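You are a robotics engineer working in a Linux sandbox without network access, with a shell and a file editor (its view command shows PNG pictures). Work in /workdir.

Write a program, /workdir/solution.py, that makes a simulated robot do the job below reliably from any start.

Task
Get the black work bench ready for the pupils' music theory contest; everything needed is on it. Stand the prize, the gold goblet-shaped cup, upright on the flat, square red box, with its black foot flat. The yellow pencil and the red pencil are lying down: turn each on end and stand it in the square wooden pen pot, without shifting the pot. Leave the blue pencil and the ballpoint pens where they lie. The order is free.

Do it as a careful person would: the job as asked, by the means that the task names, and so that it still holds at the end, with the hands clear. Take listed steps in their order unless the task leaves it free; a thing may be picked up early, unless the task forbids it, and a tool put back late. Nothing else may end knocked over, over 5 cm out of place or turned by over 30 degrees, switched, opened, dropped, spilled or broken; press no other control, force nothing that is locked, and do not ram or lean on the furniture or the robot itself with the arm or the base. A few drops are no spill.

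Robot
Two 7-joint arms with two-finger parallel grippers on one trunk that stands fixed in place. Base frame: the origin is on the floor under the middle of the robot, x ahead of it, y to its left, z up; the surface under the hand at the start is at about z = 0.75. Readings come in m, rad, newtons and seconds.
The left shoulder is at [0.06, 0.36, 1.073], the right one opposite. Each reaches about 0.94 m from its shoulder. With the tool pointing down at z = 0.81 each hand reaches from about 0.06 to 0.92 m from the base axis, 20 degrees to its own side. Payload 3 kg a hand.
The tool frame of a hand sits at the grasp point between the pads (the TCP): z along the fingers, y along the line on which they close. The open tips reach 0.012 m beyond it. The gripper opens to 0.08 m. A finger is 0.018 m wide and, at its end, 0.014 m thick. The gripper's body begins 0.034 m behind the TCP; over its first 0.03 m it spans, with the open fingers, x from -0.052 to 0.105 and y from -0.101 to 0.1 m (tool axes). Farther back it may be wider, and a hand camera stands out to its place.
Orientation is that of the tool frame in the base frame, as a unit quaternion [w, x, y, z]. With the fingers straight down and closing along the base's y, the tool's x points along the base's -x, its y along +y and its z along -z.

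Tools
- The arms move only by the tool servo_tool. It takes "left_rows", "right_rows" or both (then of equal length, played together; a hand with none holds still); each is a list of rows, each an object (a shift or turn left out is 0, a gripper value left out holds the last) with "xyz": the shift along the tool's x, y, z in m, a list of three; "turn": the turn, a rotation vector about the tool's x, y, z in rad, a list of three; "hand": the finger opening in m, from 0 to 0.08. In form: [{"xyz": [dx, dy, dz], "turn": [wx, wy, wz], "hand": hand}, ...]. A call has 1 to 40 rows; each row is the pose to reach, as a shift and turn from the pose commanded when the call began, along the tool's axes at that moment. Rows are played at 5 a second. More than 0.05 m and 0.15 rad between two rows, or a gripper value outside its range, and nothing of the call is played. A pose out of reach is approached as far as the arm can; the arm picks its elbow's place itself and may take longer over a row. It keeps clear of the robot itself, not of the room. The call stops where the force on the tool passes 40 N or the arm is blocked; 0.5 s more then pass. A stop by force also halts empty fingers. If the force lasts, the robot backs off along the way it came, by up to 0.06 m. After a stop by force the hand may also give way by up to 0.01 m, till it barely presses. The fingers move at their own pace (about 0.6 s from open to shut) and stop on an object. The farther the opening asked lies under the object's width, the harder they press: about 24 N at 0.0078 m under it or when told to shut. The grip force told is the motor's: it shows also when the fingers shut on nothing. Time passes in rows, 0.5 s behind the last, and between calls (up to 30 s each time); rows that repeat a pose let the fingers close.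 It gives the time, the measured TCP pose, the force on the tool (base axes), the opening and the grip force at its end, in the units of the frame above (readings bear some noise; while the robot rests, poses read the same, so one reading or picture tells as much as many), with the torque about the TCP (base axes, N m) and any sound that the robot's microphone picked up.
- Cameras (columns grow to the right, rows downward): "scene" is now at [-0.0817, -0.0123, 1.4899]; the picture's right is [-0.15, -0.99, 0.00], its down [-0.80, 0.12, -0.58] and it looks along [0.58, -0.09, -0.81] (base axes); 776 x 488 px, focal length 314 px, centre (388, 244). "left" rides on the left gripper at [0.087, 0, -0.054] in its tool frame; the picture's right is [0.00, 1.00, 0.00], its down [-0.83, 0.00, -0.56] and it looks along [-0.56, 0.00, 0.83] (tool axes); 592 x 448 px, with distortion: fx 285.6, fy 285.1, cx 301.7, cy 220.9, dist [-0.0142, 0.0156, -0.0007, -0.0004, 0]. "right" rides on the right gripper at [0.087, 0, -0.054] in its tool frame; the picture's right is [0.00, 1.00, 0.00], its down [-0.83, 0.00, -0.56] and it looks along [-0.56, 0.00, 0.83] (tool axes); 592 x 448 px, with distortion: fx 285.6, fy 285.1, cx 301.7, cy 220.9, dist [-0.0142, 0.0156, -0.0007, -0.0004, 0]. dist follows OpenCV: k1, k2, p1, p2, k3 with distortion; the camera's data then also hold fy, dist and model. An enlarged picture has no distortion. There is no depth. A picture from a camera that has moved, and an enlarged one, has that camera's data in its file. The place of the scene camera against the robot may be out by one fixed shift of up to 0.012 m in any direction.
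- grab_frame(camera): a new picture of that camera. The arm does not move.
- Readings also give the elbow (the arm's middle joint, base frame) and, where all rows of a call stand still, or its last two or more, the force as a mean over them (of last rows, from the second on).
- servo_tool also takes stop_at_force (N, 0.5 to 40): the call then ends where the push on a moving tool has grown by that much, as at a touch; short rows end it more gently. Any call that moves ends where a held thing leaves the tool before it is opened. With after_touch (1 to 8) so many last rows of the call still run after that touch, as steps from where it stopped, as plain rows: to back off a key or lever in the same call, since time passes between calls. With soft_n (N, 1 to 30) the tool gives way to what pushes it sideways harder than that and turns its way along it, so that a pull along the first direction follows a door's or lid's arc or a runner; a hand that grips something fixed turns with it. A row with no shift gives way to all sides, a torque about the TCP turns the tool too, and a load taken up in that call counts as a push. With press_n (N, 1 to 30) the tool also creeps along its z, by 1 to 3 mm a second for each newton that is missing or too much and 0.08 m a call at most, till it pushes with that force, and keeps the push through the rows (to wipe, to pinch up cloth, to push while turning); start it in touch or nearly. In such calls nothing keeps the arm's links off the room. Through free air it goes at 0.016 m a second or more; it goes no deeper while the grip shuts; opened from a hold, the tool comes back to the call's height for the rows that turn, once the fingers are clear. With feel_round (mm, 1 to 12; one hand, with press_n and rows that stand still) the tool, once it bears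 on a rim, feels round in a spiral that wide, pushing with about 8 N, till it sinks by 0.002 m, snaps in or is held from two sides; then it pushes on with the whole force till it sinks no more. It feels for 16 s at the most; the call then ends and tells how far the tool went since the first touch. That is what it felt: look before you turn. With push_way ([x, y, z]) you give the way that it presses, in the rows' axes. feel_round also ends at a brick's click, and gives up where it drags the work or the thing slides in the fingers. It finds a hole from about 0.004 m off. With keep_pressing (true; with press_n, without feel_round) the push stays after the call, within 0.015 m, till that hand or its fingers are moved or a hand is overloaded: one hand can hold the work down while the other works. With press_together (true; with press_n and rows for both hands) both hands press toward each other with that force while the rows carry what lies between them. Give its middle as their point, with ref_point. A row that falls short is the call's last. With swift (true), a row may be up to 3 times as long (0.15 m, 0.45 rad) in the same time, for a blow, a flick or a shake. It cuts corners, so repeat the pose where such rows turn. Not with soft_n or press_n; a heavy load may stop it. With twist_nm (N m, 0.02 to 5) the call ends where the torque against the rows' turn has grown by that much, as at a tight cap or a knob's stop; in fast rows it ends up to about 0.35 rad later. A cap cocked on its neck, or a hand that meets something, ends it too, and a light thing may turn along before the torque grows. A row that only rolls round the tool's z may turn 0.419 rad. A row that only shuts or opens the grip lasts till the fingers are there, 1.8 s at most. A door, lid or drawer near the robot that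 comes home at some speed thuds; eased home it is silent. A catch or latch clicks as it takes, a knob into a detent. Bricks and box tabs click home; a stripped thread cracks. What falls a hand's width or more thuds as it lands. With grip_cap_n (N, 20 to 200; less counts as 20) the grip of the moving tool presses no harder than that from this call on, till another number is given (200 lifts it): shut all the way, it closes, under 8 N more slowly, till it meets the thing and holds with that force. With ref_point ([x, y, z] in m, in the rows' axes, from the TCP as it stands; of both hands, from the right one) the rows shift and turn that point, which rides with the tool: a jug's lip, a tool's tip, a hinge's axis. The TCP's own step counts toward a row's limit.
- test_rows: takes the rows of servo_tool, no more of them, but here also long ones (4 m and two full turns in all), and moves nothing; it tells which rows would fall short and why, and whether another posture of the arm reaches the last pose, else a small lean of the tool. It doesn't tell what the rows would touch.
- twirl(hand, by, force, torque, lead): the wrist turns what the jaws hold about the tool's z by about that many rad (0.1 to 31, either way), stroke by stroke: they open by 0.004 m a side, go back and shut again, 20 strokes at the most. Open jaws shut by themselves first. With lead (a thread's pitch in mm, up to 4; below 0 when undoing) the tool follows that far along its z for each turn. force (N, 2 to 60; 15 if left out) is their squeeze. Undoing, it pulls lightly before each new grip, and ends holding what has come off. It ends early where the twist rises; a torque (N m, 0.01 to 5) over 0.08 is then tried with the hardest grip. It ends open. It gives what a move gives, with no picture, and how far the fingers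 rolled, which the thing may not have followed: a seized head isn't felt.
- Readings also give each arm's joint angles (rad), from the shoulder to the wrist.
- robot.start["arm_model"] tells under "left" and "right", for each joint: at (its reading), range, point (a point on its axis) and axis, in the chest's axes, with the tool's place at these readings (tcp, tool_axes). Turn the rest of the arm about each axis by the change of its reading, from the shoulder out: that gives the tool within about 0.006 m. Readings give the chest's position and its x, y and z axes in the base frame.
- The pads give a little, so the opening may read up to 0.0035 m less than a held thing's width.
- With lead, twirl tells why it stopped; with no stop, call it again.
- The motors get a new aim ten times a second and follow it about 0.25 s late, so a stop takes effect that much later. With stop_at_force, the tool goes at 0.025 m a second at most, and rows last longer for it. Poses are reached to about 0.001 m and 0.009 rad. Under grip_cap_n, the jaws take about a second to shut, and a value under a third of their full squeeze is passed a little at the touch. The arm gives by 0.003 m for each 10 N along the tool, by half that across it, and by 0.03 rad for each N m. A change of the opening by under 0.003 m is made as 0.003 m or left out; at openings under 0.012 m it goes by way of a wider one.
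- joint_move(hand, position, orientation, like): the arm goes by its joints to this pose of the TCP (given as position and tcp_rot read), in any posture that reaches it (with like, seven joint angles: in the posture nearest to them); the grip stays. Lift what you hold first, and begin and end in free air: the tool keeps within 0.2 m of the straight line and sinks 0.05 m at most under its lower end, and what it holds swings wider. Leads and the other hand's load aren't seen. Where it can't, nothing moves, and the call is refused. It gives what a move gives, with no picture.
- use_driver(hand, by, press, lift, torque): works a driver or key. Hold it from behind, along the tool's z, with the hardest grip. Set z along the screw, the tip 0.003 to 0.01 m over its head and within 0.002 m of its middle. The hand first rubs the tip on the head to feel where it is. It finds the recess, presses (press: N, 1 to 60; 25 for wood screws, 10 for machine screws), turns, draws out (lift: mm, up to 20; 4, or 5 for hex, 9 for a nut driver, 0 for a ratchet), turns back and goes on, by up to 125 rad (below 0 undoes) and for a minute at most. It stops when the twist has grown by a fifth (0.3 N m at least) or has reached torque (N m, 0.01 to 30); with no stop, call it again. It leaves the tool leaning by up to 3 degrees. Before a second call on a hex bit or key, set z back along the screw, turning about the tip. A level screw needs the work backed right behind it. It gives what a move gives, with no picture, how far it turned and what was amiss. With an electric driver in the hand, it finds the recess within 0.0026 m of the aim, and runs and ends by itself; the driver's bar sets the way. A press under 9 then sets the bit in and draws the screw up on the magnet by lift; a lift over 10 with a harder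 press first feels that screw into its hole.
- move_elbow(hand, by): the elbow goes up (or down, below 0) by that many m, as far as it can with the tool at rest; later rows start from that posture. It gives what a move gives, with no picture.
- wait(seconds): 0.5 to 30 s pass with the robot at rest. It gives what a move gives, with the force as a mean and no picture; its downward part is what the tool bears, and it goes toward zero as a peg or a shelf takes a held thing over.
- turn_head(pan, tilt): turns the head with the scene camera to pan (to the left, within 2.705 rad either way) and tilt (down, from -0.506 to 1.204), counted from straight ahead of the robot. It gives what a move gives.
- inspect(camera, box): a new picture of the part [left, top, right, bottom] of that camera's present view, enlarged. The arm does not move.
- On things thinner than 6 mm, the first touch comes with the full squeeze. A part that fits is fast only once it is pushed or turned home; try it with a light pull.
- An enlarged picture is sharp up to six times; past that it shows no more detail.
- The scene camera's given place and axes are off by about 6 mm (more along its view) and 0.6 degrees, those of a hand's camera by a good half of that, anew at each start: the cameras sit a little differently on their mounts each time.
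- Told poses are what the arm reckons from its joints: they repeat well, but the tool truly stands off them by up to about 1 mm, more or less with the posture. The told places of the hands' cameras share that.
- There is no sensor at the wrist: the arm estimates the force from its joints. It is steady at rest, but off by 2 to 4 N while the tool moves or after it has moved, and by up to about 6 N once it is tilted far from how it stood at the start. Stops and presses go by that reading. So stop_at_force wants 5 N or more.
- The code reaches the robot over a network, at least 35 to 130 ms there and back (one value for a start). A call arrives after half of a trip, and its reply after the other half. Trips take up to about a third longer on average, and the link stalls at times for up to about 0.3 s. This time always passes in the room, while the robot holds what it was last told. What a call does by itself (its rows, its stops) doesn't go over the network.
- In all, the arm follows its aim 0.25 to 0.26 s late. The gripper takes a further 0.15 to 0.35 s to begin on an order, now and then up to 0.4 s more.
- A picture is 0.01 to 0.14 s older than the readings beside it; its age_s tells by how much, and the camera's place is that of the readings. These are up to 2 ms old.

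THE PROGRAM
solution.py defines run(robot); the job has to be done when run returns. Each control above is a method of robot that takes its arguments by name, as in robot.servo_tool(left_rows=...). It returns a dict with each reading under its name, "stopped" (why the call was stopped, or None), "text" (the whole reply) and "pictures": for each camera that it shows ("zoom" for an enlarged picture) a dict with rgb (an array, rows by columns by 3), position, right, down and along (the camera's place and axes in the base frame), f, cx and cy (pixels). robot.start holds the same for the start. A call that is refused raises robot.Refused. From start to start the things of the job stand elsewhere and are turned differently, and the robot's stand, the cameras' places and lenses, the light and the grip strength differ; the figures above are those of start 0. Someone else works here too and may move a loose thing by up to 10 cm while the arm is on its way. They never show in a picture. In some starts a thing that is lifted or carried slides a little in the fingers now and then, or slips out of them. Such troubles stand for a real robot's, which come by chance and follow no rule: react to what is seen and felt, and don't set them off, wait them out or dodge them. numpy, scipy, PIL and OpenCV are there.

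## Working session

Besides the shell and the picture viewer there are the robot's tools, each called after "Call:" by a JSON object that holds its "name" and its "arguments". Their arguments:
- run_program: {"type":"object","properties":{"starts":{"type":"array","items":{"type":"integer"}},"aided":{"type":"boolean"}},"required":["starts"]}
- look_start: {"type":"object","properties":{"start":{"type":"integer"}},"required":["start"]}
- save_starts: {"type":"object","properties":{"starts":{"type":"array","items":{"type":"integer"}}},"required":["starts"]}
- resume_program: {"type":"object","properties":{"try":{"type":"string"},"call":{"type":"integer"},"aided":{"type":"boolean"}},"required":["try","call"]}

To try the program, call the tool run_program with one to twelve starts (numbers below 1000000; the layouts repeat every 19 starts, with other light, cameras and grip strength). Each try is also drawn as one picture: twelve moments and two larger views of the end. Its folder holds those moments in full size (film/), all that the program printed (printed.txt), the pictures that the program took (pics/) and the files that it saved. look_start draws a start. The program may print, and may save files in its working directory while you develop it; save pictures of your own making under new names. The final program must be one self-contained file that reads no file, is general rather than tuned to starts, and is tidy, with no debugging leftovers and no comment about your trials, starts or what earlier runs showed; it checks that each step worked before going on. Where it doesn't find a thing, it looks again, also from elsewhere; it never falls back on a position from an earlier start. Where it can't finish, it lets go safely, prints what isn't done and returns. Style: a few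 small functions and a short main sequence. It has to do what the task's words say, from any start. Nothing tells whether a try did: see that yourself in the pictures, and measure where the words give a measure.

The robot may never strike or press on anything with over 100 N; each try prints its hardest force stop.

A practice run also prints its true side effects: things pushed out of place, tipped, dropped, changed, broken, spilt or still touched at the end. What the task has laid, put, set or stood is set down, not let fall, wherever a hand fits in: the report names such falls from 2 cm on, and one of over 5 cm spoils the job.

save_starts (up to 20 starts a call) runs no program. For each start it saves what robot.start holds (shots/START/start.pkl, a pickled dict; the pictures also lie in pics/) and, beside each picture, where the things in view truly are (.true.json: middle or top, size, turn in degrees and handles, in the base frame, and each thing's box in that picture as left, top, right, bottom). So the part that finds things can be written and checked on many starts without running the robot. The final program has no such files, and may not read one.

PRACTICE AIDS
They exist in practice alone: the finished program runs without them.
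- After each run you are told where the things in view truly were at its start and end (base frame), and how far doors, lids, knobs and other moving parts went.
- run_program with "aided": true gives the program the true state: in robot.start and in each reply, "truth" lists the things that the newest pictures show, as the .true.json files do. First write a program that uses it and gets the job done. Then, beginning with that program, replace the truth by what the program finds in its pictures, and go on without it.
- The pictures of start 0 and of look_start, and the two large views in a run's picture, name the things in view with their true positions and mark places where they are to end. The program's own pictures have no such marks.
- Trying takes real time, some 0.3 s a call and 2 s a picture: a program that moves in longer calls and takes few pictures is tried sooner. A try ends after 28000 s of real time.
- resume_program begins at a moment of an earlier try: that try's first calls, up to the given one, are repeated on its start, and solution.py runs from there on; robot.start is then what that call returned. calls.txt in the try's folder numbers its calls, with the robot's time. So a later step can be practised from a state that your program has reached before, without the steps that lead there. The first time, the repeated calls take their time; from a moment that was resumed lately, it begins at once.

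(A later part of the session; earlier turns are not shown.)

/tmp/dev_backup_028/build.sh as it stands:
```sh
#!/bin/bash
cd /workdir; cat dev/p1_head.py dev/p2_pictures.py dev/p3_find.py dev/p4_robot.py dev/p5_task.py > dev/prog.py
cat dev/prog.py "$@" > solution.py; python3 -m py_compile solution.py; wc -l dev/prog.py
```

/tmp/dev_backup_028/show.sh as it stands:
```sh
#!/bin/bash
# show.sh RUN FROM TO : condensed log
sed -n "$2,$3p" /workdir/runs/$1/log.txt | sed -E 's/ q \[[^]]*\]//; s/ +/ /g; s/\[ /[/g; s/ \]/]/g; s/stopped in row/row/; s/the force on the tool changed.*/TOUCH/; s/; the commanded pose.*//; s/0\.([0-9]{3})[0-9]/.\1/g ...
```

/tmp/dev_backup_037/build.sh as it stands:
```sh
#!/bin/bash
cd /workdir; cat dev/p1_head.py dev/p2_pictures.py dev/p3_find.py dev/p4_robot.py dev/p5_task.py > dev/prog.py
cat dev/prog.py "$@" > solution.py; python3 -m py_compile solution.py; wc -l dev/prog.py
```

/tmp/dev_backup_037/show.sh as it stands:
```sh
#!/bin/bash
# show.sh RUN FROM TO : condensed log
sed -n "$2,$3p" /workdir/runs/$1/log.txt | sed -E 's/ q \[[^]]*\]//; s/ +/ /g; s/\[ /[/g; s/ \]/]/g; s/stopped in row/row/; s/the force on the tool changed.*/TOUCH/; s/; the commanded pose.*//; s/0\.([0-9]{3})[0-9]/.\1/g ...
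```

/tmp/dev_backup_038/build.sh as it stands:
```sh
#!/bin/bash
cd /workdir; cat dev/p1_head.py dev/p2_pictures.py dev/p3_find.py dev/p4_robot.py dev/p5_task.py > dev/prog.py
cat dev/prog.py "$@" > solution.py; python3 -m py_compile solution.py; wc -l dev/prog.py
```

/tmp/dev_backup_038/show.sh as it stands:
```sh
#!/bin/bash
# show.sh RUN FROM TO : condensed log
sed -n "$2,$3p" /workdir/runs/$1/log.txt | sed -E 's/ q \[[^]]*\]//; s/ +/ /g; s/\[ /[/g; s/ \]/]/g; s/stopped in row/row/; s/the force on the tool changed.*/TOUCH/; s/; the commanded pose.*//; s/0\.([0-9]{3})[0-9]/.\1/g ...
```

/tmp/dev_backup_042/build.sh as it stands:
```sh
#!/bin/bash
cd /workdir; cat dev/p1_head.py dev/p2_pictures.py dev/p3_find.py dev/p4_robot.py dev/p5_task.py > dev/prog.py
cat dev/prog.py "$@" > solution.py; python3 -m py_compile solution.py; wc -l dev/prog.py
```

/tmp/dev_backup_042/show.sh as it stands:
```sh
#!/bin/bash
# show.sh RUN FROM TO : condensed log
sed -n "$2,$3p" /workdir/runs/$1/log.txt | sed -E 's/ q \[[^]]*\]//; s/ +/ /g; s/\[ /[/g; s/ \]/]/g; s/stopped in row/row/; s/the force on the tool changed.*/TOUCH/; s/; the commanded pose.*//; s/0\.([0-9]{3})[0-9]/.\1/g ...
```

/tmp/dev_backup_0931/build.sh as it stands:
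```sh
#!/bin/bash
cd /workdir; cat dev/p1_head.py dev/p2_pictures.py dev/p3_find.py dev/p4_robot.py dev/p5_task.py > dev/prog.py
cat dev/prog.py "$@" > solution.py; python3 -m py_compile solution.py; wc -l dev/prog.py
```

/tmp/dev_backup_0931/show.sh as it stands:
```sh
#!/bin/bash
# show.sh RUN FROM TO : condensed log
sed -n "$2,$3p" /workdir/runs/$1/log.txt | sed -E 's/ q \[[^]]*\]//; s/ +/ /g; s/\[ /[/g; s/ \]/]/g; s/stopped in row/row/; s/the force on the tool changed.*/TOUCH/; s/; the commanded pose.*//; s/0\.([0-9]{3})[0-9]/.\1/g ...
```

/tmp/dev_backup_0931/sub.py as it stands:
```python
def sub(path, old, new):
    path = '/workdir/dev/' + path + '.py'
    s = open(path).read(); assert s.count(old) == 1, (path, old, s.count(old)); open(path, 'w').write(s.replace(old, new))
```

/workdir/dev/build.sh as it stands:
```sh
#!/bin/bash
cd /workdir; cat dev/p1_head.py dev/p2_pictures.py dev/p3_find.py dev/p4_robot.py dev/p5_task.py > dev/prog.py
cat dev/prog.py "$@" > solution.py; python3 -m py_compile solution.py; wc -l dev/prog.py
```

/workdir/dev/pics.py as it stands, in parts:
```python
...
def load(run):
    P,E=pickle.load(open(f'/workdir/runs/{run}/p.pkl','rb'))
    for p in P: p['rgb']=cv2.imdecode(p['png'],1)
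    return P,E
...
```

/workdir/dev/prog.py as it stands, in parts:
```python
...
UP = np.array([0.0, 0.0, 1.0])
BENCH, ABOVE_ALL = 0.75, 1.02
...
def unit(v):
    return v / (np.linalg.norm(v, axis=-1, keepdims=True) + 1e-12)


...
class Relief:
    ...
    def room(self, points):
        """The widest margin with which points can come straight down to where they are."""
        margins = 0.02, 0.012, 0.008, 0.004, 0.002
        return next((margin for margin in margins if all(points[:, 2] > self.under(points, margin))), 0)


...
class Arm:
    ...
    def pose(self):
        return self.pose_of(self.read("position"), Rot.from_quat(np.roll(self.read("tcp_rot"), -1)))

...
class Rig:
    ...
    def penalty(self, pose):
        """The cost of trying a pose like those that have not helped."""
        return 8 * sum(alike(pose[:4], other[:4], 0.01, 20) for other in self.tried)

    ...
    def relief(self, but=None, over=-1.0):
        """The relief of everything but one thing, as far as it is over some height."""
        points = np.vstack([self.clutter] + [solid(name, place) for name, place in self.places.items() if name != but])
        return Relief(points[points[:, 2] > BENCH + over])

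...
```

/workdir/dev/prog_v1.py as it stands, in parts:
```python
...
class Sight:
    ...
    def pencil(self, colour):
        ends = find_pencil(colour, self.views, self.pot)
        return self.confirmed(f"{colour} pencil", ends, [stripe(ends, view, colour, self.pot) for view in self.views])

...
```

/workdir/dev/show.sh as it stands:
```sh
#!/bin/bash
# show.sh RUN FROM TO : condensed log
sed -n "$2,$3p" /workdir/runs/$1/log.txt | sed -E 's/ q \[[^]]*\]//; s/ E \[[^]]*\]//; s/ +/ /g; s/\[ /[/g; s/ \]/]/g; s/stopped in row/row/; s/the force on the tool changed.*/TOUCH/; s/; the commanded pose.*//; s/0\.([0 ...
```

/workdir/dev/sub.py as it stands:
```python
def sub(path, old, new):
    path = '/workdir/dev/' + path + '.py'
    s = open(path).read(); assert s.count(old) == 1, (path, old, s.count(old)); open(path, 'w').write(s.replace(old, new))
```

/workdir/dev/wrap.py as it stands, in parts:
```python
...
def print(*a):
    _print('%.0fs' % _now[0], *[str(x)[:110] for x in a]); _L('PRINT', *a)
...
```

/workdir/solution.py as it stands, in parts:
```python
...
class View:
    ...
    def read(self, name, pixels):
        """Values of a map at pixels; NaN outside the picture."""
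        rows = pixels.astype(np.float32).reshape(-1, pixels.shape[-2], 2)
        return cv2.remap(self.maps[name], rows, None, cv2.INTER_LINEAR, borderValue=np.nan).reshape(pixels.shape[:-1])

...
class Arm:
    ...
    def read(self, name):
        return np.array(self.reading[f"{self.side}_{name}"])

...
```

View /workdir/runs/056_start10/film.png

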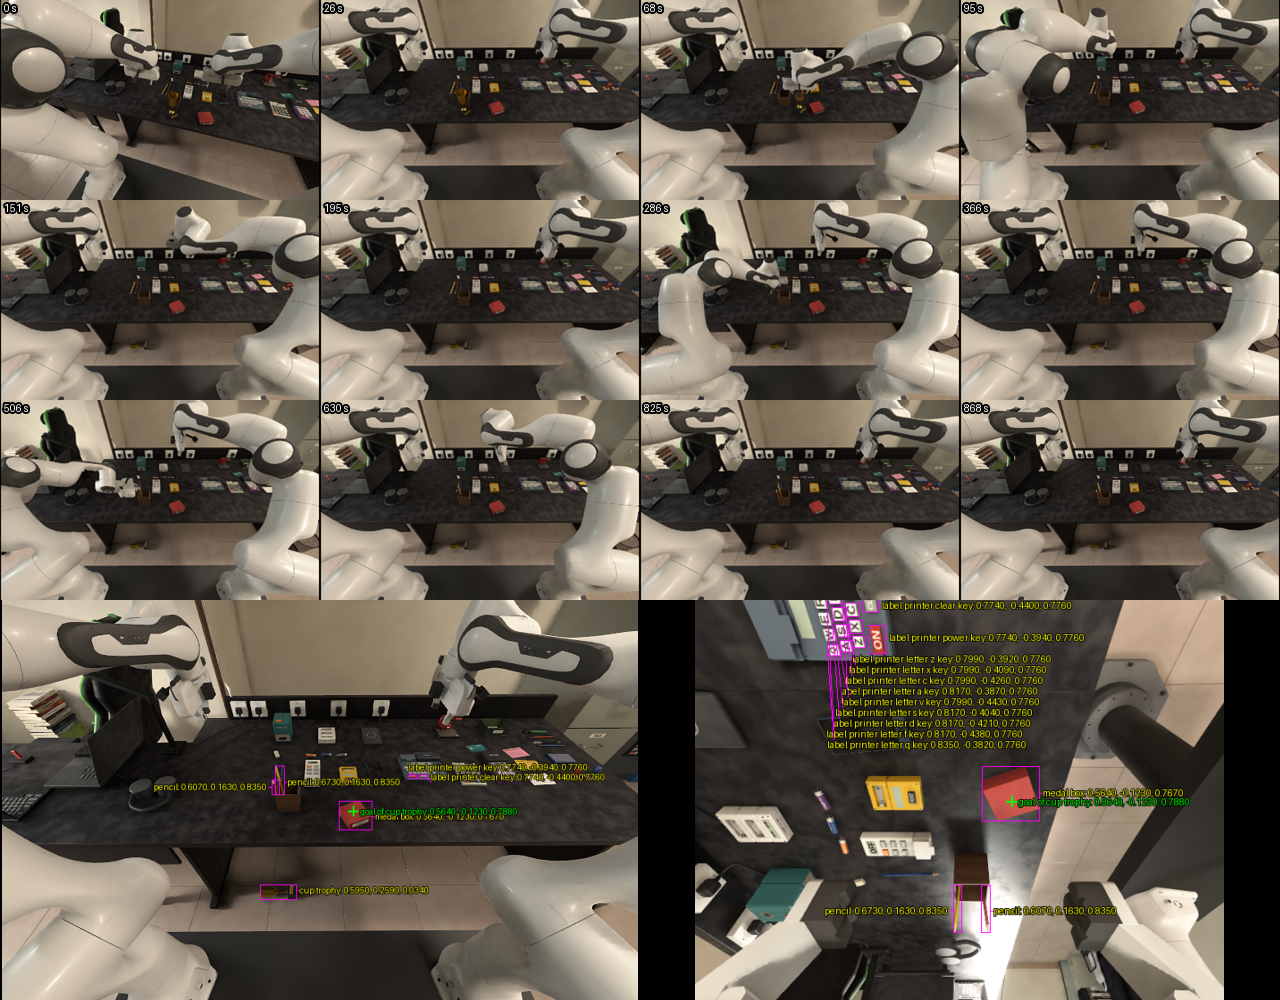

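```bash
cd /workdir; dev/show.sh 056_start10 320 372 | grep -v "see .* \(box\|cup\|pot\)\|1\.[01][0-9]*\] \[.* w 0\?.0[378]" | cut -c1-150; python3 - <<'E'
import pickle, numpy as np
pics, errs = pickle.load(open('/workdir/runs/056_start10/p.pkl','rb'))
last=None
for i,p in enumerate(pics):
    b=[t for t in p['truth'] if t['name']=='pencil' and abs(t['centre'][1]-0.18)<0.012 and t['centre'][2]<0.76]
    if b:
        c=np.round(b[0]['centre'],3).tolist()+[b[0]['yaw']]
        if c!=last: print(i,p['n'],c); last=c
E
```

```text
 see 131 yellow [.672 .162 .828] lean 8 hd 56 132/132/81/87/158/28/78/112/138 ERR [-1. -0. -7.] -126/91 1.3s
 see 131 red [.848 .205 .753] lean 90 hd -3 148/163/153/163/167/0/161/157/117 ERR [10. 1. -0.] -3/30 2.1s
357 test 8 left hand would fall short: row 3, 4, 5, 6, 7, 8 (row 3: the arm is stretched; short by 0.051 m and 0.244 rad; no clear posture reaches the
358 test 8 left hand would fall short: row 3, 4, 5, 6, 7, 8 (row 3: the arm is stretched; short by 0.035 m and 0.157 rad; no clear posture reaches the
359 test 8 left hand would fall short: row 3, 4, 5, 6, 7, 8 (row 3: the arm is stretched; short by 0.067 m and 0.332 rad; no clear posture reaches the
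360 test 8 left hand would fall short: row 3, 4, 5, 6, 7, 8 (row 3: the arm is stretched; short by 0.06 m and 0.314 rad; no clear posture reaches the 
361 test 8 left hand would fall short: row 3, 4, 5, 6, 7, 8 (row 3: the arm is stretched; short by 0.045 m and 0.209 rad; no clear posture reaches the
362 test 8 left hand would fall short: row 3, 4, 5, 6, 7, 8 (row 3: the arm is stretched; short by 0.047 m and 0.244 rad; no clear posture reaches the
363 test 8 left hand would fall short: row 3, 4, 5, 6, 7, 8 (row 3: the arm is stretched; short by 0.074 m and 0.384 rad; no clear posture reaches the
364 test 8 left hand would fall short: row 3, 4, 5, 6, 7, 8 (row 3: the arm is stretched; short by 0.028 m and 0.14 rad; no clear posture reaches the 
365 test 8 left hand would fall short: row 3, 4, 5, 6, 7, 8 (row 3: the arm is stretched; short by 0.054 m and 0.279 rad; no clear posture reaches the
366 test 8 left hand would fall short: row 3, 4, 5, 6, 7, 8 (row 3: the arm is stretched; short by 0.04 m and 0.209 rad; no clear posture reaches the 
367 test 8 ok
368 test 20 ok
369 652.8 l 2 [.660 .360 1.1302] [-89.9 4.7 -0.] F [0.7, 1.5, 2.3] w .019 0.1 
370 657.5 l 20 [.781 .208 0.904] [-183.7 -15.2 -0.] F [3.5, 2.2, 2.2] w .019 0.1 
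 see 134 red [.848 .205 .754] lean 90 hd -3 122/157/160 ERR [10. 1. 1.] -3/30 0.4s
374 659.8 l 3 [.782 .210 0.904] [-183.6 -15.2 -0.1] F [2.1, 1.3, 1.7] w .019 0.1 
375 665.4 l 23 [.781 .209 .803] [-183.2 -14.7 0.] F [2.8, 1.4, 1.8] w .019 0.0 7 
 see 137 red [.845 .205 .755] lean 89 hd 177 57/135/109 ERR [8. 1. 1.] -3/30 0.3s
379 667.7 l 3 [.780 0.21 0.804] [-183.2 -14.7 0.] F [4.8, 1.6, 1.4] w .019 0.0 
380 670.4 l 11 [.779 .208 .767] [-183.1 -15.2 -0.1] F [1.8, 3.1, 0.9] w .019 0.1 7 row 11 (left hand): TOUCH
381 671.6 l 3 [.780 .210 .763] [-183.7 -15.2 -0.] F [2.4, 2.5, 0.7] w .019 0.0 7 
382 673.0 l 2 [.780 .210 .763] [-183.7 -15.2 -0.] F [2.3, 2.5, 0.7] w .006 44.0 
383 test 12 ok
384 675.3 l 7 [.779 .210 .884] [-183.7 -15.2 -0.] F [3.3, 3.2, -1.4] w .006 44.1 
385 680.5 l 23 [.603 .169 1.0266] [-76.6 77.7 2.6] F [3.6, -0.1, -2.0] w .006 44.5 
 see 140 red [0.61 .156 .960] lean 3 hd 161 139/95/148 ERR [0. 1. -10.] -34/94 0.3s
389 test 12 ok
390 682.9 l 3 [0.603 .172 1.008] [-75. 79.3 2.1] F [2.4, 1.1, 0.3] w .006 44.1 
391 687.9 l 20 [.602 .172 .918] [-74.8 79.7 2.] F [2.5, -0.8, -0.4] w .006 43.8 7 
392 692.2 l 36 [.602 .173 .890] [-74.9 79.8 2.] F [1.9, 0.3, -2.8] w .006 44.1 7 row 18 (left hand): TOUCH
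393 693.3 l 17 [0.603 .173 .890] [-74.8 79.7 2.] F [1.8, 1.2, -2.4] w .006 44.4 7 row 3 (left hand): TOUCH
394 694.7 l 2 [0.603 .173 .890] [-74.8 79.7 2.] F [1.8, 1.3, -2.8] w .011 0.2 
395 696.1 l 2 [0.603 .173 .890] [-74.8 79.7 2.] F [1.7, 1.3, -2.7] w .035 0.0 
396 698.2 l 7 [.587 .230 0.901] [-74.9 79.7 2.] F [1.7, -0.2, -4.2] w .035 0.1 
 see 143 yellow [.672 .162 .828] lean 9 hd 57 139/91/115 ERR [-1. -1. -6.] -126/91 0.2s
 see 143 red [0.608 .161 .823] lean 10 hd 122 86/88/58 ERR [1. -1. -11.] -58/99 0.4s
PRINT While placing the cup: the cup is not in view
1 10 [0.81, 0.182, 0.754, 2.0]
67 184 [0.81, 0.181, 0.754, 2.0]
138 386 [0.81, 0.18, 0.754, 2.0]
```

```bash
cd /workdir/dev; python3 - <<'E'
from sub import sub
sub('p5_task', '''            yield (abs(angle - 75) / 5 + 150 * abs(inset - 0.012) + 30 * pose[0] + abs(pose[3]) / 50 + rig.penalty(pose)
                   - 3000 * min(relief.room(hand), 0.004) - 500 * min(room, 0.012)), (ends, *style)
''', '''            strain = 30 * pose[0] + 300 * max(0, pose[0] - EASY_REACH) + abs(pose[3]) / 50
            yield (abs(angle - 75) / 5 + 150 * abs(inset - 0.012) + strain + rig.penalty(pose)
                   - 3000 * min(relief.room(hand), 0.004) - 500 * min(room, 0.012)), (ends, *style)
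''')
sub('p5_task', '''    along, shaft = unit(half), pencil.mean(0) + spots * half
''', '''    along, shaft, lengths = unit(half), pencil.mean(0) + spots * half, (0.015, 0.025, 0.045)
''')
sub('p5_task', "np.cross(along, UP)), (0.025, 0.045)):", "np.cross(along, UP)), lengths):")
sub('p1_head', "BENCH, ABOVE_ALL = 0.75, 1.02", "BENCH, ABOVE_ALL, EASY_REACH = 0.75, 1.02, 0.84")
E
cd ..; dev/build.sh dev/wrap.py; grep -l "cannot get beside\|no grasp on\|in the way of the left\|no longer fits the \(red\|yellow\)" runs/0[34]*/printed.txt | head -40
```

```text
1015 dev/prog.py
runs/030_start70011/printed.txt
runs/030_start70017/printed.txt
runs/030_start70020/printed.txt
runs/035_start1/printed.txt
runs/035_start5/printed.txt
runs/038_start1/printed.txt
runs/039_start80002/printed.txt
runs/039_start80010/printed.txt
runs/040_start80014/printed.txt
runs/040_start80015/printed.txt
runs/040_start80017/printed.txt
runs/040_start80019/printed.txt
runs/043_start90002/printed.txt
runs/043_start90009/printed.txt
runs/044_start90001/printed.txt
runs/044_start90007/printed.txt
runs/045_start90012/printed.txt
runs/045_start90018/printed.txt
runs/045_start90020/printed.txt
```

Call:
{"name": "run_program", "arguments": {"starts": [10,90018], "aided": true}}

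```text
start 10: the program ran to its end; ended at 215 s after 134 calls; force stops 0; side effects: none; picture: runs/057_start10/film.png
truly, at the start (base frame, m): cup trophy middle [0.533, 0.126, 0.85], turned -44.0 degrees; medal box middle [0.556, -0.116, 0.767], turned -71.0 degrees; pencil middle [0.81, 0.252, 0.754], turned -6.0 degrees; pencil middle [0.81, 0.217, 0.754], turned -2.0 degrees; battery tester test key middle [0.763, -0.12, 0.774], slid to -0.0 (shut 0.0, open 0.003); pen pot middle [0.64, 0.13, 0.795], turned 0.0 degrees; air conditioner remote battery cover middle [0.754, 0.04, 0.78], turned to 0.0 degrees (shut 0.0, open 115.0); battery tester middle [0.798, -0.12, 0.761], turned -90.0 degrees; mobile phone home key middle [0.766, -0.257, 0.759], slid to -0.0 (shut 0.0, open 0.001); battery tester bay spring middle [0.83, -0.095, 0.768], slid to -0.0 (shut 0.0, open 0.003); air conditioner remote timer key middle [0.802, 0.024, 0.774], slid to -0.0 (shut 0.0, open 0.003); air conditioner remote cooler key middle [0.802, 0.056, 0.774], slid to -0.0 (shut 0.0, open 0.003); air conditioner remote swing key middle [0.826, 0.024, 0.774], slid to -0.0 (shut 0.0, open 0.003); air conditioner remote middle [0.82, 0.04, 0.761], turned -90.0 degrees; air conditioner remote warmer key middle [0.826, 0.056, 0.774], slid to -0.0 (shut 0.0, open 0.003); mobile phone middle [0.83, -0.25, 0.754], turned -84.0 degrees
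truly, at the end (base frame, m): cup trophy middle [0.556, -0.115, 0.885], turned -44.0 degrees; medal box middle [0.556, -0.116, 0.767], turned -71.0 degrees; pencil middle [0.607, 0.163, 0.835], turned -59.0 degrees; pen pot top [0.64, 0.13, 0.755], turned 0.0 degrees; pencil middle [0.67, 0.163, 0.835], turned -105.0 degrees; label printer power key middle [0.774, -0.394, 0.776], slid to -0.0 (shut 0.0, open 0.003); label printer clear key middle [0.774, -0.44, 0.776], slid to -0.0 (shut 0.0, open 0.003); label printer letter z key middle [0.799, -0.392, 0.776], slid to -0.0 (shut 0.0, open 0.003); label printer letter x key middle [0.799, -0.409, 0.776], slid to -0.0 (shut 0.0, open 0.003); label printer letter c key middle [0.799, -0.426, 0.776], slid to -0.0 (shut 0.0, open 0.003); label printer letter a key middle [0.817, -0.387, 0.776], slid to -0.0 (shut 0.0, open 0.003); label printer letter v key middle [0.799, -0.443, 0.776], slid to -0.0 (shut 0.0, open 0.003); label printer letter s key middle [0.817, -0.404, 0.776], slid to -0.0 (shut 0.0, open 0.003); label printer letter d key middle [0.817, -0.421, 0.776], slid to -0.0 (shut 0.0, open 0.003); label printer letter f key middle [0.817, -0.438, 0.776], slid to -0.0 (shut 0.0, open 0.003); label printer letter q key middle [0.835, -0.382, 0.776], slid to -0.0 (shut 0.0, open 0.003)
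truly, parts that move: battery tester test key slides from 0 (shut) to 3 (open) mm: -0 at the start, -0 to -0 on the way, -0 at the end; air conditioner remote battery cover turns from 0 (shut) to 115 (open) degrees: 0 at the start, 0 to 0 on the way, 0 at the end; mobile phone home key slides from 0 (shut) to 1 (open) mm: -0 at the start, -0 to -0 on the way, -0 at the end; battery tester bay spring slides from 0 (shut) to 3 (open) mm: -0 at the start, -0 to -0 on the way, -0 at the end; air conditioner remote timer key slides from 0 (shut) to 3 (open) mm: -0 at the start, -0 to -0 on the way, -0 at the end; air conditioner remote cooler key slides from 0 (shut) to 3 (open) mm: -0 at the start, -0 to -0 on the way, -0 at the end; air conditioner remote swing key slides from 0 (shut) to 3 (open) mm: -0 at the start, -0 to -0 on the way, -0 at the end; air conditioner remote warmer key slides from 0 (shut) to 3 (open) mm: -0 at the start, -0 to -0 on the way, -0 at the end
214s All in place.

start 90018: the program ran to its end; ended at 359 s after 215 calls; force stops 0; side effects: none; picture: runs/057_start90018/film.png
truly, at the start (base frame, m): cup trophy middle [0.509, -0.083, 0.85], turned 14.0 degrees; medal box middle [0.44, -0.295, 0.767], turned 75.0 degrees; pencil middle [0.76, 0.202, 0.754], turned -6.0 degrees; pencil middle [0.76, 0.167, 0.754], turned -2.0 degrees; battery tester test key middle [0.713, -0.17, 0.774], slid to -0.0 (shut 0.0, open 0.003); mobile phone home key middle [0.716, -0.307, 0.759], slid to -0.0 (shut 0.0, open 0.001); pen pot middle [0.59, 0.08, 0.795], turned 0.0 degrees; battery tester middle [0.748, -0.17, 0.761], turned -90.0 degrees; battery tester bay spring middle [0.78, -0.145, 0.768], slid to -0.0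 (shut 0.0, open 0.003); mobile phone middle [0.78, -0.3, 0.754], turned -84.0 degrees; label printer power key middle [0.724, -0.444, 0.776], slid to -0.0 (shut 0.0, open 0.003); label printer letter z key middle [0.749, -0.442, 0.776], slid to -0.0 (shut 0.0, open 0.003); air conditioner remote battery cover middle [0.704, -0.01, 0.78], turned to 0.0 degrees (shut 0.0, open 115.0); label printer letter a key middle [0.767, -0.437, 0.776], slid to -0.0 (shut 0.0, open 0.003); label printer letter x key middle [0.749, -0.459, 0.776], slid to -0.0 (shut 0.0, open 0.003); label printer letter q key middle [0.785, -0.432, 0.776], slid to -0.0 (shut 0.0, open 0.003)
truly, at the end (base frame, m): cup trophy middle [0.44, -0.296, 0.885], turned 13.0 degrees; medal box middle [0.439, -0.295, 0.767], turned 75.0 degrees; pencil middle [0.557, 0.113, 0.835], turned -60.0 degrees; pencil middle [0.623, 0.113, 0.835], turned -128.0 degrees; label printer power key middle [0.724, -0.444, 0.776], slid to -0.0 (shut 0.0, open 0.003); label printer letter z key middle [0.749, -0.442, 0.776], slid to -0.0 (shut 0.0, open 0.003); label printer letter a key middle [0.767, -0.437, 0.776], slid to -0.0 (shut 0.0, open 0.003); mobile phone home key middle [0.716, -0.307, 0.759], slid to -0.0 (shut 0.0, open 0.001); label printer letter q key middle [0.785, -0.432, 0.776], slid to -0.0 (shut 0.0, open 0.003); label printer clear key middle [0.724, -0.49, 0.776], slid to -0.0 (shut 0.0, open 0.003); label printer letter w key middle [0.785, -0.449, 0.776], slid to -0.0 (shut 0.0, open 0.003); mobile phone middle [0.78, -0.3, 0.754], turned -84.0 degrees; battery tester test key middle [0.713, -0.17, 0.774], slid to -0.0 (shut 0.0, open 0.003); label printer battery cover middle [0.851, -0.455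, 0.782], turned to 0.0 degrees (shut 0.0, open 115.0); label printer print key middle [0.724, -0.565, 0.776], slid to -0.0 (shut 0.0, open 0.003); label printer middle [0.812, -0.51, 0.771], turned -90.0 degrees
truly, parts that move: battery tester test key slides from 0 (shut) to 3 (open) mm: -0 at the start, -0 to -0 on the way, -0 at the end; mobile phone home key slides from 0 (shut) to 1 (open) mm: -0 at the start, -0 to -0 on the way, -0 at the end; battery tester bay spring slides from 0 (shut) to 3 (open) mm: -0 at the start, -0 to -0 on the way, -0 at the end; label printer power key slides from 0 (shut) to 3 (open) mm: -0 at the start, -0 to -0 on the way, -0 at the end; label printer letter z key slides from 0 (shut) to 3 (open) mm: -0 at the start, -0 to -0 on the way, -0 at the end; air conditioner remote battery cover turns from 0 (shut) to 115 (open) degrees: 0 at the start, 0 to 0 on the way, 0 at the end; label printer letter a key slides from 0 (shut) to 3 (open) mm: -0 at the start, -0 to -0 on the way, -0 at the end; label printer letter x key slides from 0 (shut) to 3 (open) mm: -0 at the start, -0 to -0 on the way, -0 at the end
104s While placing the red pencil: the planned grasp no longer fits the red pencil
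195s While placing the red pencil: something is in the way of the left hand
358s All in place.
```

```bash
cd /workdir; R=057_start90018; a=$(grep -n PRINT runs/$R/log.txt | sed -n 1p | cut -d: -f1); dev/show.sh $R $((a-12)) 999 | grep -v " test \|see .* \(box\|cup\|pot\)\|1\.[01][0-9]*\] \[.* w 0\?.0[0-9]* \|CAL" | cut -c1-130 | head -60;  dev/show.sh 057_start10 1 999 | grep "see .* \(red\|yellow\)" | cut -c1-110
```

```text
 see 23 yellow [.772 0.2 .754] lean 90 hd -6 151/140/121 ERR [13. -2. 0.] -6/30 0.3s
 see 23 red [.771 .165 .754] lean 90 hd -2 162/168/138 ERR [11. -1. 0.] -2/30 0.3s
61 97.5 l 19 [.711 .168 .903] [-2.3 15.1 -0.] F [-0.3, 0.4, 1.5] w .019 0.1 
 see 26 red [.770 .165 0.754] lean 90 hd -3 170/172/150 ERR [11. -1. 0.] -2/30 0.3s
65 104.0 l 22 [0.713 0.169 .803] [-2.8 14.9 0.] F [-0.5, 0.3, 1.1] w .019 0.0 7 
 see 29 red [.822 .152 .753] lean 90 hd 177 0/167/157 ERR [10. -1. -0.] -3/30 0.3s
PRINT While placing the red pencil: the planned grasp no longer fits the red pencil
 see 38 yellow [.772 0.2 .754] lean 90 hd -6 99/140/131/140/144/0/149/116/156 ERR [13. -2. 0.] -6/30 1.5s
 see 38 red [.823 .152 .754] lean 90 hd -3 121/156/156/163/164/165/152/148/168 ERR [10. -2. 1.] -3/30 1.7s
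95 160.8 l 19 [.765 .154 .904] [-2.7 14.9 0.] F [-0.4, -0.4, 0.9] w .019 0.1 
 see 41 red [.822 .152 .753] lean 90 hd -3 165/170/154 ERR [10. -2. -0.] -3/30 0.3s
99 162.9 l 3 [0.765 .155 .904] [-2.7 14.9 -0.1] F [0.1, -0.3, 0.6] w .019 0.0 
100 168.5 l 23 [.764 .155 .803] [-2.7 14.9 -0.1] F [0.0, 0.6, 0.6] w .019 0.0 7 
 see 44 red [.824 .152 .753] lean 90 hd -3 64/167/105 ERR [12. -1. -1.] -3/30 0.3s
104 170.7 l 3 [.766 .155 .803] [-3.2 14.9 0.5] F [0.3, 0.4, 0.7] w .019 0.1 
105 173.2 l 10 [.767 .154 .771] [-2.7 15.3 -0.1] F [-0.3, 0.2, 2.4] w .019 0.0 7 row 9 (left hand): TOUCH
106 174.5 l 4 [.766 .155 .771] [-2.7 15.2 -0.4] F [-0.6, 0.2, 1.0] w .019 0.0 7 row 3 (left hand): TOUCH
107 175.5 l 2 [.766 .155 .771] [-2.7 15.2 -0.4] F [-0.7, -0.1, 0.9] w .019 0.0 
 see 47 red [.822 .151 .754] lean 90 hd -3 168/163/155 ERR [9. -2. 1.] -3/30 0.4s
116 189.9 l 16 [.759 .146 .802] [-92.4 21.6 -0.3] F [-0.9, 0.7, 0.4] w 0.0 31.9 
117 193.6 l 15 [.759 .144 .766] [-92.9 22.1 0.1] F [0.7, 0.8, 1.9] w 0.0 31.6 7 
118 195.3 l 6 [.759 .155 .767] [-92.9 22.1 0.1] F [-0.4, 0.6, 1.3] w 0.0 32.1 7 
PRINT While placing the red pencil: something is in the way of the left hand
 see 56 yellow [.772 .200 .753] lean 90 hd -6 101/139/134/141/141/0/152/125/154 ERR [12. -2. -0.] -6/30 1.6s
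 see 56 red [.823 .157 0.754] lean 90 hd 175 124/162/165/161/163/166/152/151/165 ERR [11. -2. 0.] -5/30 1.8s
147 253.1 l 19 [.757 .162 .904] [-5.4 15.3 -0.1] F [-0.8, -0.4, 0.4] w .020 0.2 
 see 59 red [.823 .157 .754] lean 90 hd -6 169/169/151 ERR [11. -2. 0.] -5/30 0.3s
151 255.3 l 3 [.758 .163 .904] [-5.4 14.8 -0.1] F [-0.8, 0.0, 0.6] w .020 0.1 
152 260.9 l 23 [.757 .163 .804] [-5.4 14.8 -0.1] F [-0.1, 0.0, 1.4] w .020 0.1 7 
 see 62 red [0.825 .157 .754] lean 89 hd -5 55/174/115 ERR [12. -1. 0.] -5/30 0.3s
156 263.0 l 3 [.758 .164 .804] [-5.4 15.3 -0.1] F [-0.1, -0.8, 0.8] w .020 0.0 
157 265.9 l 11 [0.76 .163 .764] [-5.5 14.7 0.2] F [-1.0, 0.6, 3.4] w .020 0.0 7 
158 267.3 l 2 [0.76 .163 .764] [-5.5 14.7 0.1] F [-0.3, -0.2, 3.8] w .006 40.7 
160 269.0 l 5 [.759 .163 0.836] [-5.5 14.7 0.2] F [0.8, 0.1, -0.4] w .006 40.8 
 see 65 red [.618 .107 .961] lean 4 hd 43 139/118/141 ERR [-1. -0. -10.] -129/90 0.3s
167 281.5 l 20 [.619 .121 .915] [105. -78.3 3.3] F [-1.8, 2.1, 2.7] w .006 41.0 7 
168 285.6 l 36 [.619 .122 .888] [105. -78.3 3.3] F [-2.2, 1.7, 2.9] w .006 40.8 7 row 17 (left hand): TOUCH
169 286.7 l 18 [.619 .122 .888] [105. -78.3 3.3] F [-1.6, 1.8, 3.0] w .006 41.0 7 row 3 (left hand): TOUCH
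170 288.1 l 2 [.619 .122 .888] [105. -78.3 3.3] F [-1.8, 1.7, 2.5] w .011 0.1 
171 289.7 l 2 [.619 .122 .888] [105. -78.3 3.3] F [-1.6, 1.7, 2.6] w .035 0.0 
172 291.7 l 7 [.605 .178 .900] [105.1 -78.4 3.3] F [-2.2, 1.4, 2.0] w .035 0.0 
 see 68 yellow [.772 .199 .754] lean 90 hd -6 155/143/120 ERR [12. -2. 0.] -6/30 0.3s
 see 68 red [.621 .111 0.824] lean 9 hd 55 140/76/98 ERR [-1. -2. -11.] -128/91 0.3s
184 311.4 l 19 [.715 .205 .903] [-6. 15.1 0.2] F [-0.2, -0.3, 2.3] w .019 0.0 
 see 71 yellow [.773 .199 .754] lean 90 hd 174 155/162/131 ERR [14. -2. 0.] -6/30 0.2s
188 313.4 l 3 [.715 .206 .903] [-6. 15.1 0.2] F [-0.2, -0.1, 1.8] w .019 0.0 
189 318.9 l 22 [.716 .204 .804] [-5.7 15.1 -0.2] F [-0.3, 0.4, 1.6] w .019 0.1 7 
 see 74 yellow [.771 0.201 .754] lean 89 hd -7 57/163/99 ERR [12. -1. 0.] -6/30 0.3s
193 321.1 l 3 [.713 .207 .804] [-6.7 15.1 -0.2] F [-0.4, -0.4, 1.3] w .019 0.0 
194 323.9 l 11 [0.714 .208 .764] [-6.7 15.1 -0.2] F [1.0, 0.5, 2.0] w .019 0.1 7 
195 325.3 l 2 [0.714 .208 .764] [-6.4 14.7 0.] F [-0.5, 1.2, 4.2] w .006 41.7 
197 327.3 l 6 [.713 .208 .867] [-6.5 14.7 -0.1] F [-0.3, 0.2, -0.3] w .006 41.3 
 see 77 yellow [.559 .106 .959] lean 4 hd 130 159/124/173 ERR [0. -1. -12.] -52/94 0.2s
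204 339.6 l 20 [.554 .120 .910] [105.2 -79. -2.1] F [-1.6, 2.5, 3.1] w .006 41.1 7 
205 343.9 l 36 [.553 .120 .881] [105.3 -79. -2.1] F [-1.9, 2.2, 3.2] w .006 40.9 7 row 19 (left hand): TOUCH
206 345.1 l 16 [.553 .120 .881] [105.4 -78.9 -2.1] F [-2.5, 2.6, 2.9] w .006 41.4 7 row 3 (left hand): TOUCH
207 346.5 l 2 [.553 .120 0.881] [105.3 -79.4 -2.] F [-2.4, 2.3, 2.5] w .011 0.0 
208 347.9 l 2 [.553 .120 0.881] [105.3 -79.4 -2.] F [-2.4, 2.2, 2.4] w .035 0.2 
209 349.9 l 7 [.538 .177 .892] [105.4 -79.5 -2.] F [-1.6, 1.6, 1.7] w .035 0.1 
 see 80 yellow [.557 .111 .831] lean 9 hd 120 79/80/77 ERR [0. -1. -3.] -60/98 0.3s
 see 8 yellow [.821 .252 .754] lean 90 hd -6 129/162/141/152/155/0/149/136/162 ERR [12. 0. 0.] -6/30 2.0s
 see 8 red [.820 .218 0.754] lean 90 hd -2 145/167/134/167/167/0/145/140/154 ERR [11. 1. -0.] -2/30 1.8s
 see 23 yellow [.820 .252 .753] lean 90 hd -6 160/157/134 ERR [10. 0. -0.] -6/30 0.3s
 see 23 red [.821 .218 .753] lean 90 hd -2 166/164/141 ERR [12. 1. -0.] -2/30 0.3s
 see 26 red [.821 0.218 .754] lean 90 hd -2 166/170/150 ERR [11. 1. 0.] -2/30 0.3s
 see 29 red [.821 0.218 .754] lean 89 hd -2 60/174/110 ERR [11. 1. 0.] -2/30 0.3s
 see 32 red [.669 .158 .959] lean 4 hd 43 141/139/128 ERR [-0. 2. -11.] -124/91 0.3s
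 see 35 yellow [0.821 .252 .753] lean 90 hd -6 159/158/130 ERR [11. 0. -0.] -6/30 0.4s
 see 35 red [.669 .162 .825] lean 9 hd 78 139/81/106 ERR [-1. -1. -10.] -105/94 0.3s
 see 38 yellow [0.821 .252 .754] lean 89 hd -6 161/168/141 ERR [11. 0. 0.] -6/30 0.3s
 see 41 yellow [.820 .252 .754] lean 89 hd -6 57/169/110 ERR [11. 0. 0.] -6/30 0.3s
 see 44 yellow [.610 .154 .959] lean 4 hd 140 157/116/157 ERR [1. -1. -11.] -44/95 0.3s
 see 47 yellow [.606 .161 .828] lean 11 hd 112 79/95/73 ERR [-0. -2. -7.] -59/99 0.4s
 see 47 red [0.669 .161 .824] lean 10 hd 76 138/86/102 ERR [-1. -1. -10.] -105/94 0.3s
```

```bash
cd /workdir; dev/build.sh; awk 'length>120' solution.py | wc -l; python3 - <<'E'
import ast,re,collections
s=open('/workdir/solution.py').read(); t=ast.parse(s)
names=set()
for n in ast.walk(t):
    if isinstance(n,(ast.FunctionDef,ast.ClassDef)): names.add(n.name)
    if isinstance(n,ast.Name) and isinstance(n.ctx,ast.Store): names.add(n.id)
    if isinstance(n,ast.arg): names.add(n.arg)
    if isinstance(n,ast.alias): names.add(n.asname or n.name)
print([n for n in names if len(re.findall(r'\b'+re.escape(n)+r'\b',s))<2])
for f in ast.walk(t):
    if isinstance(f,ast.FunctionDef):
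        st={n.id for n in ast.walk(f) if isinstance(n,ast.Name) and isinstance(n.ctx,ast.Store)}|{a.arg for a in f.args.args}
        ld={n.id for n in ast.walk(f) if isinstance(n,ast.Name) and isinstance(n.ctx,ast.Load)}
        if st-ld-{'_','self'}: print(f.name, st-ld-{'_','self'})
E
cp solution.py dev/final_e.py; md5sum solution.py
```

```text
1015 dev/prog.py
0
['run']
pencil_grasps {'side'}
cdd2e085f3f8ff521985991378540101  solution.py
```

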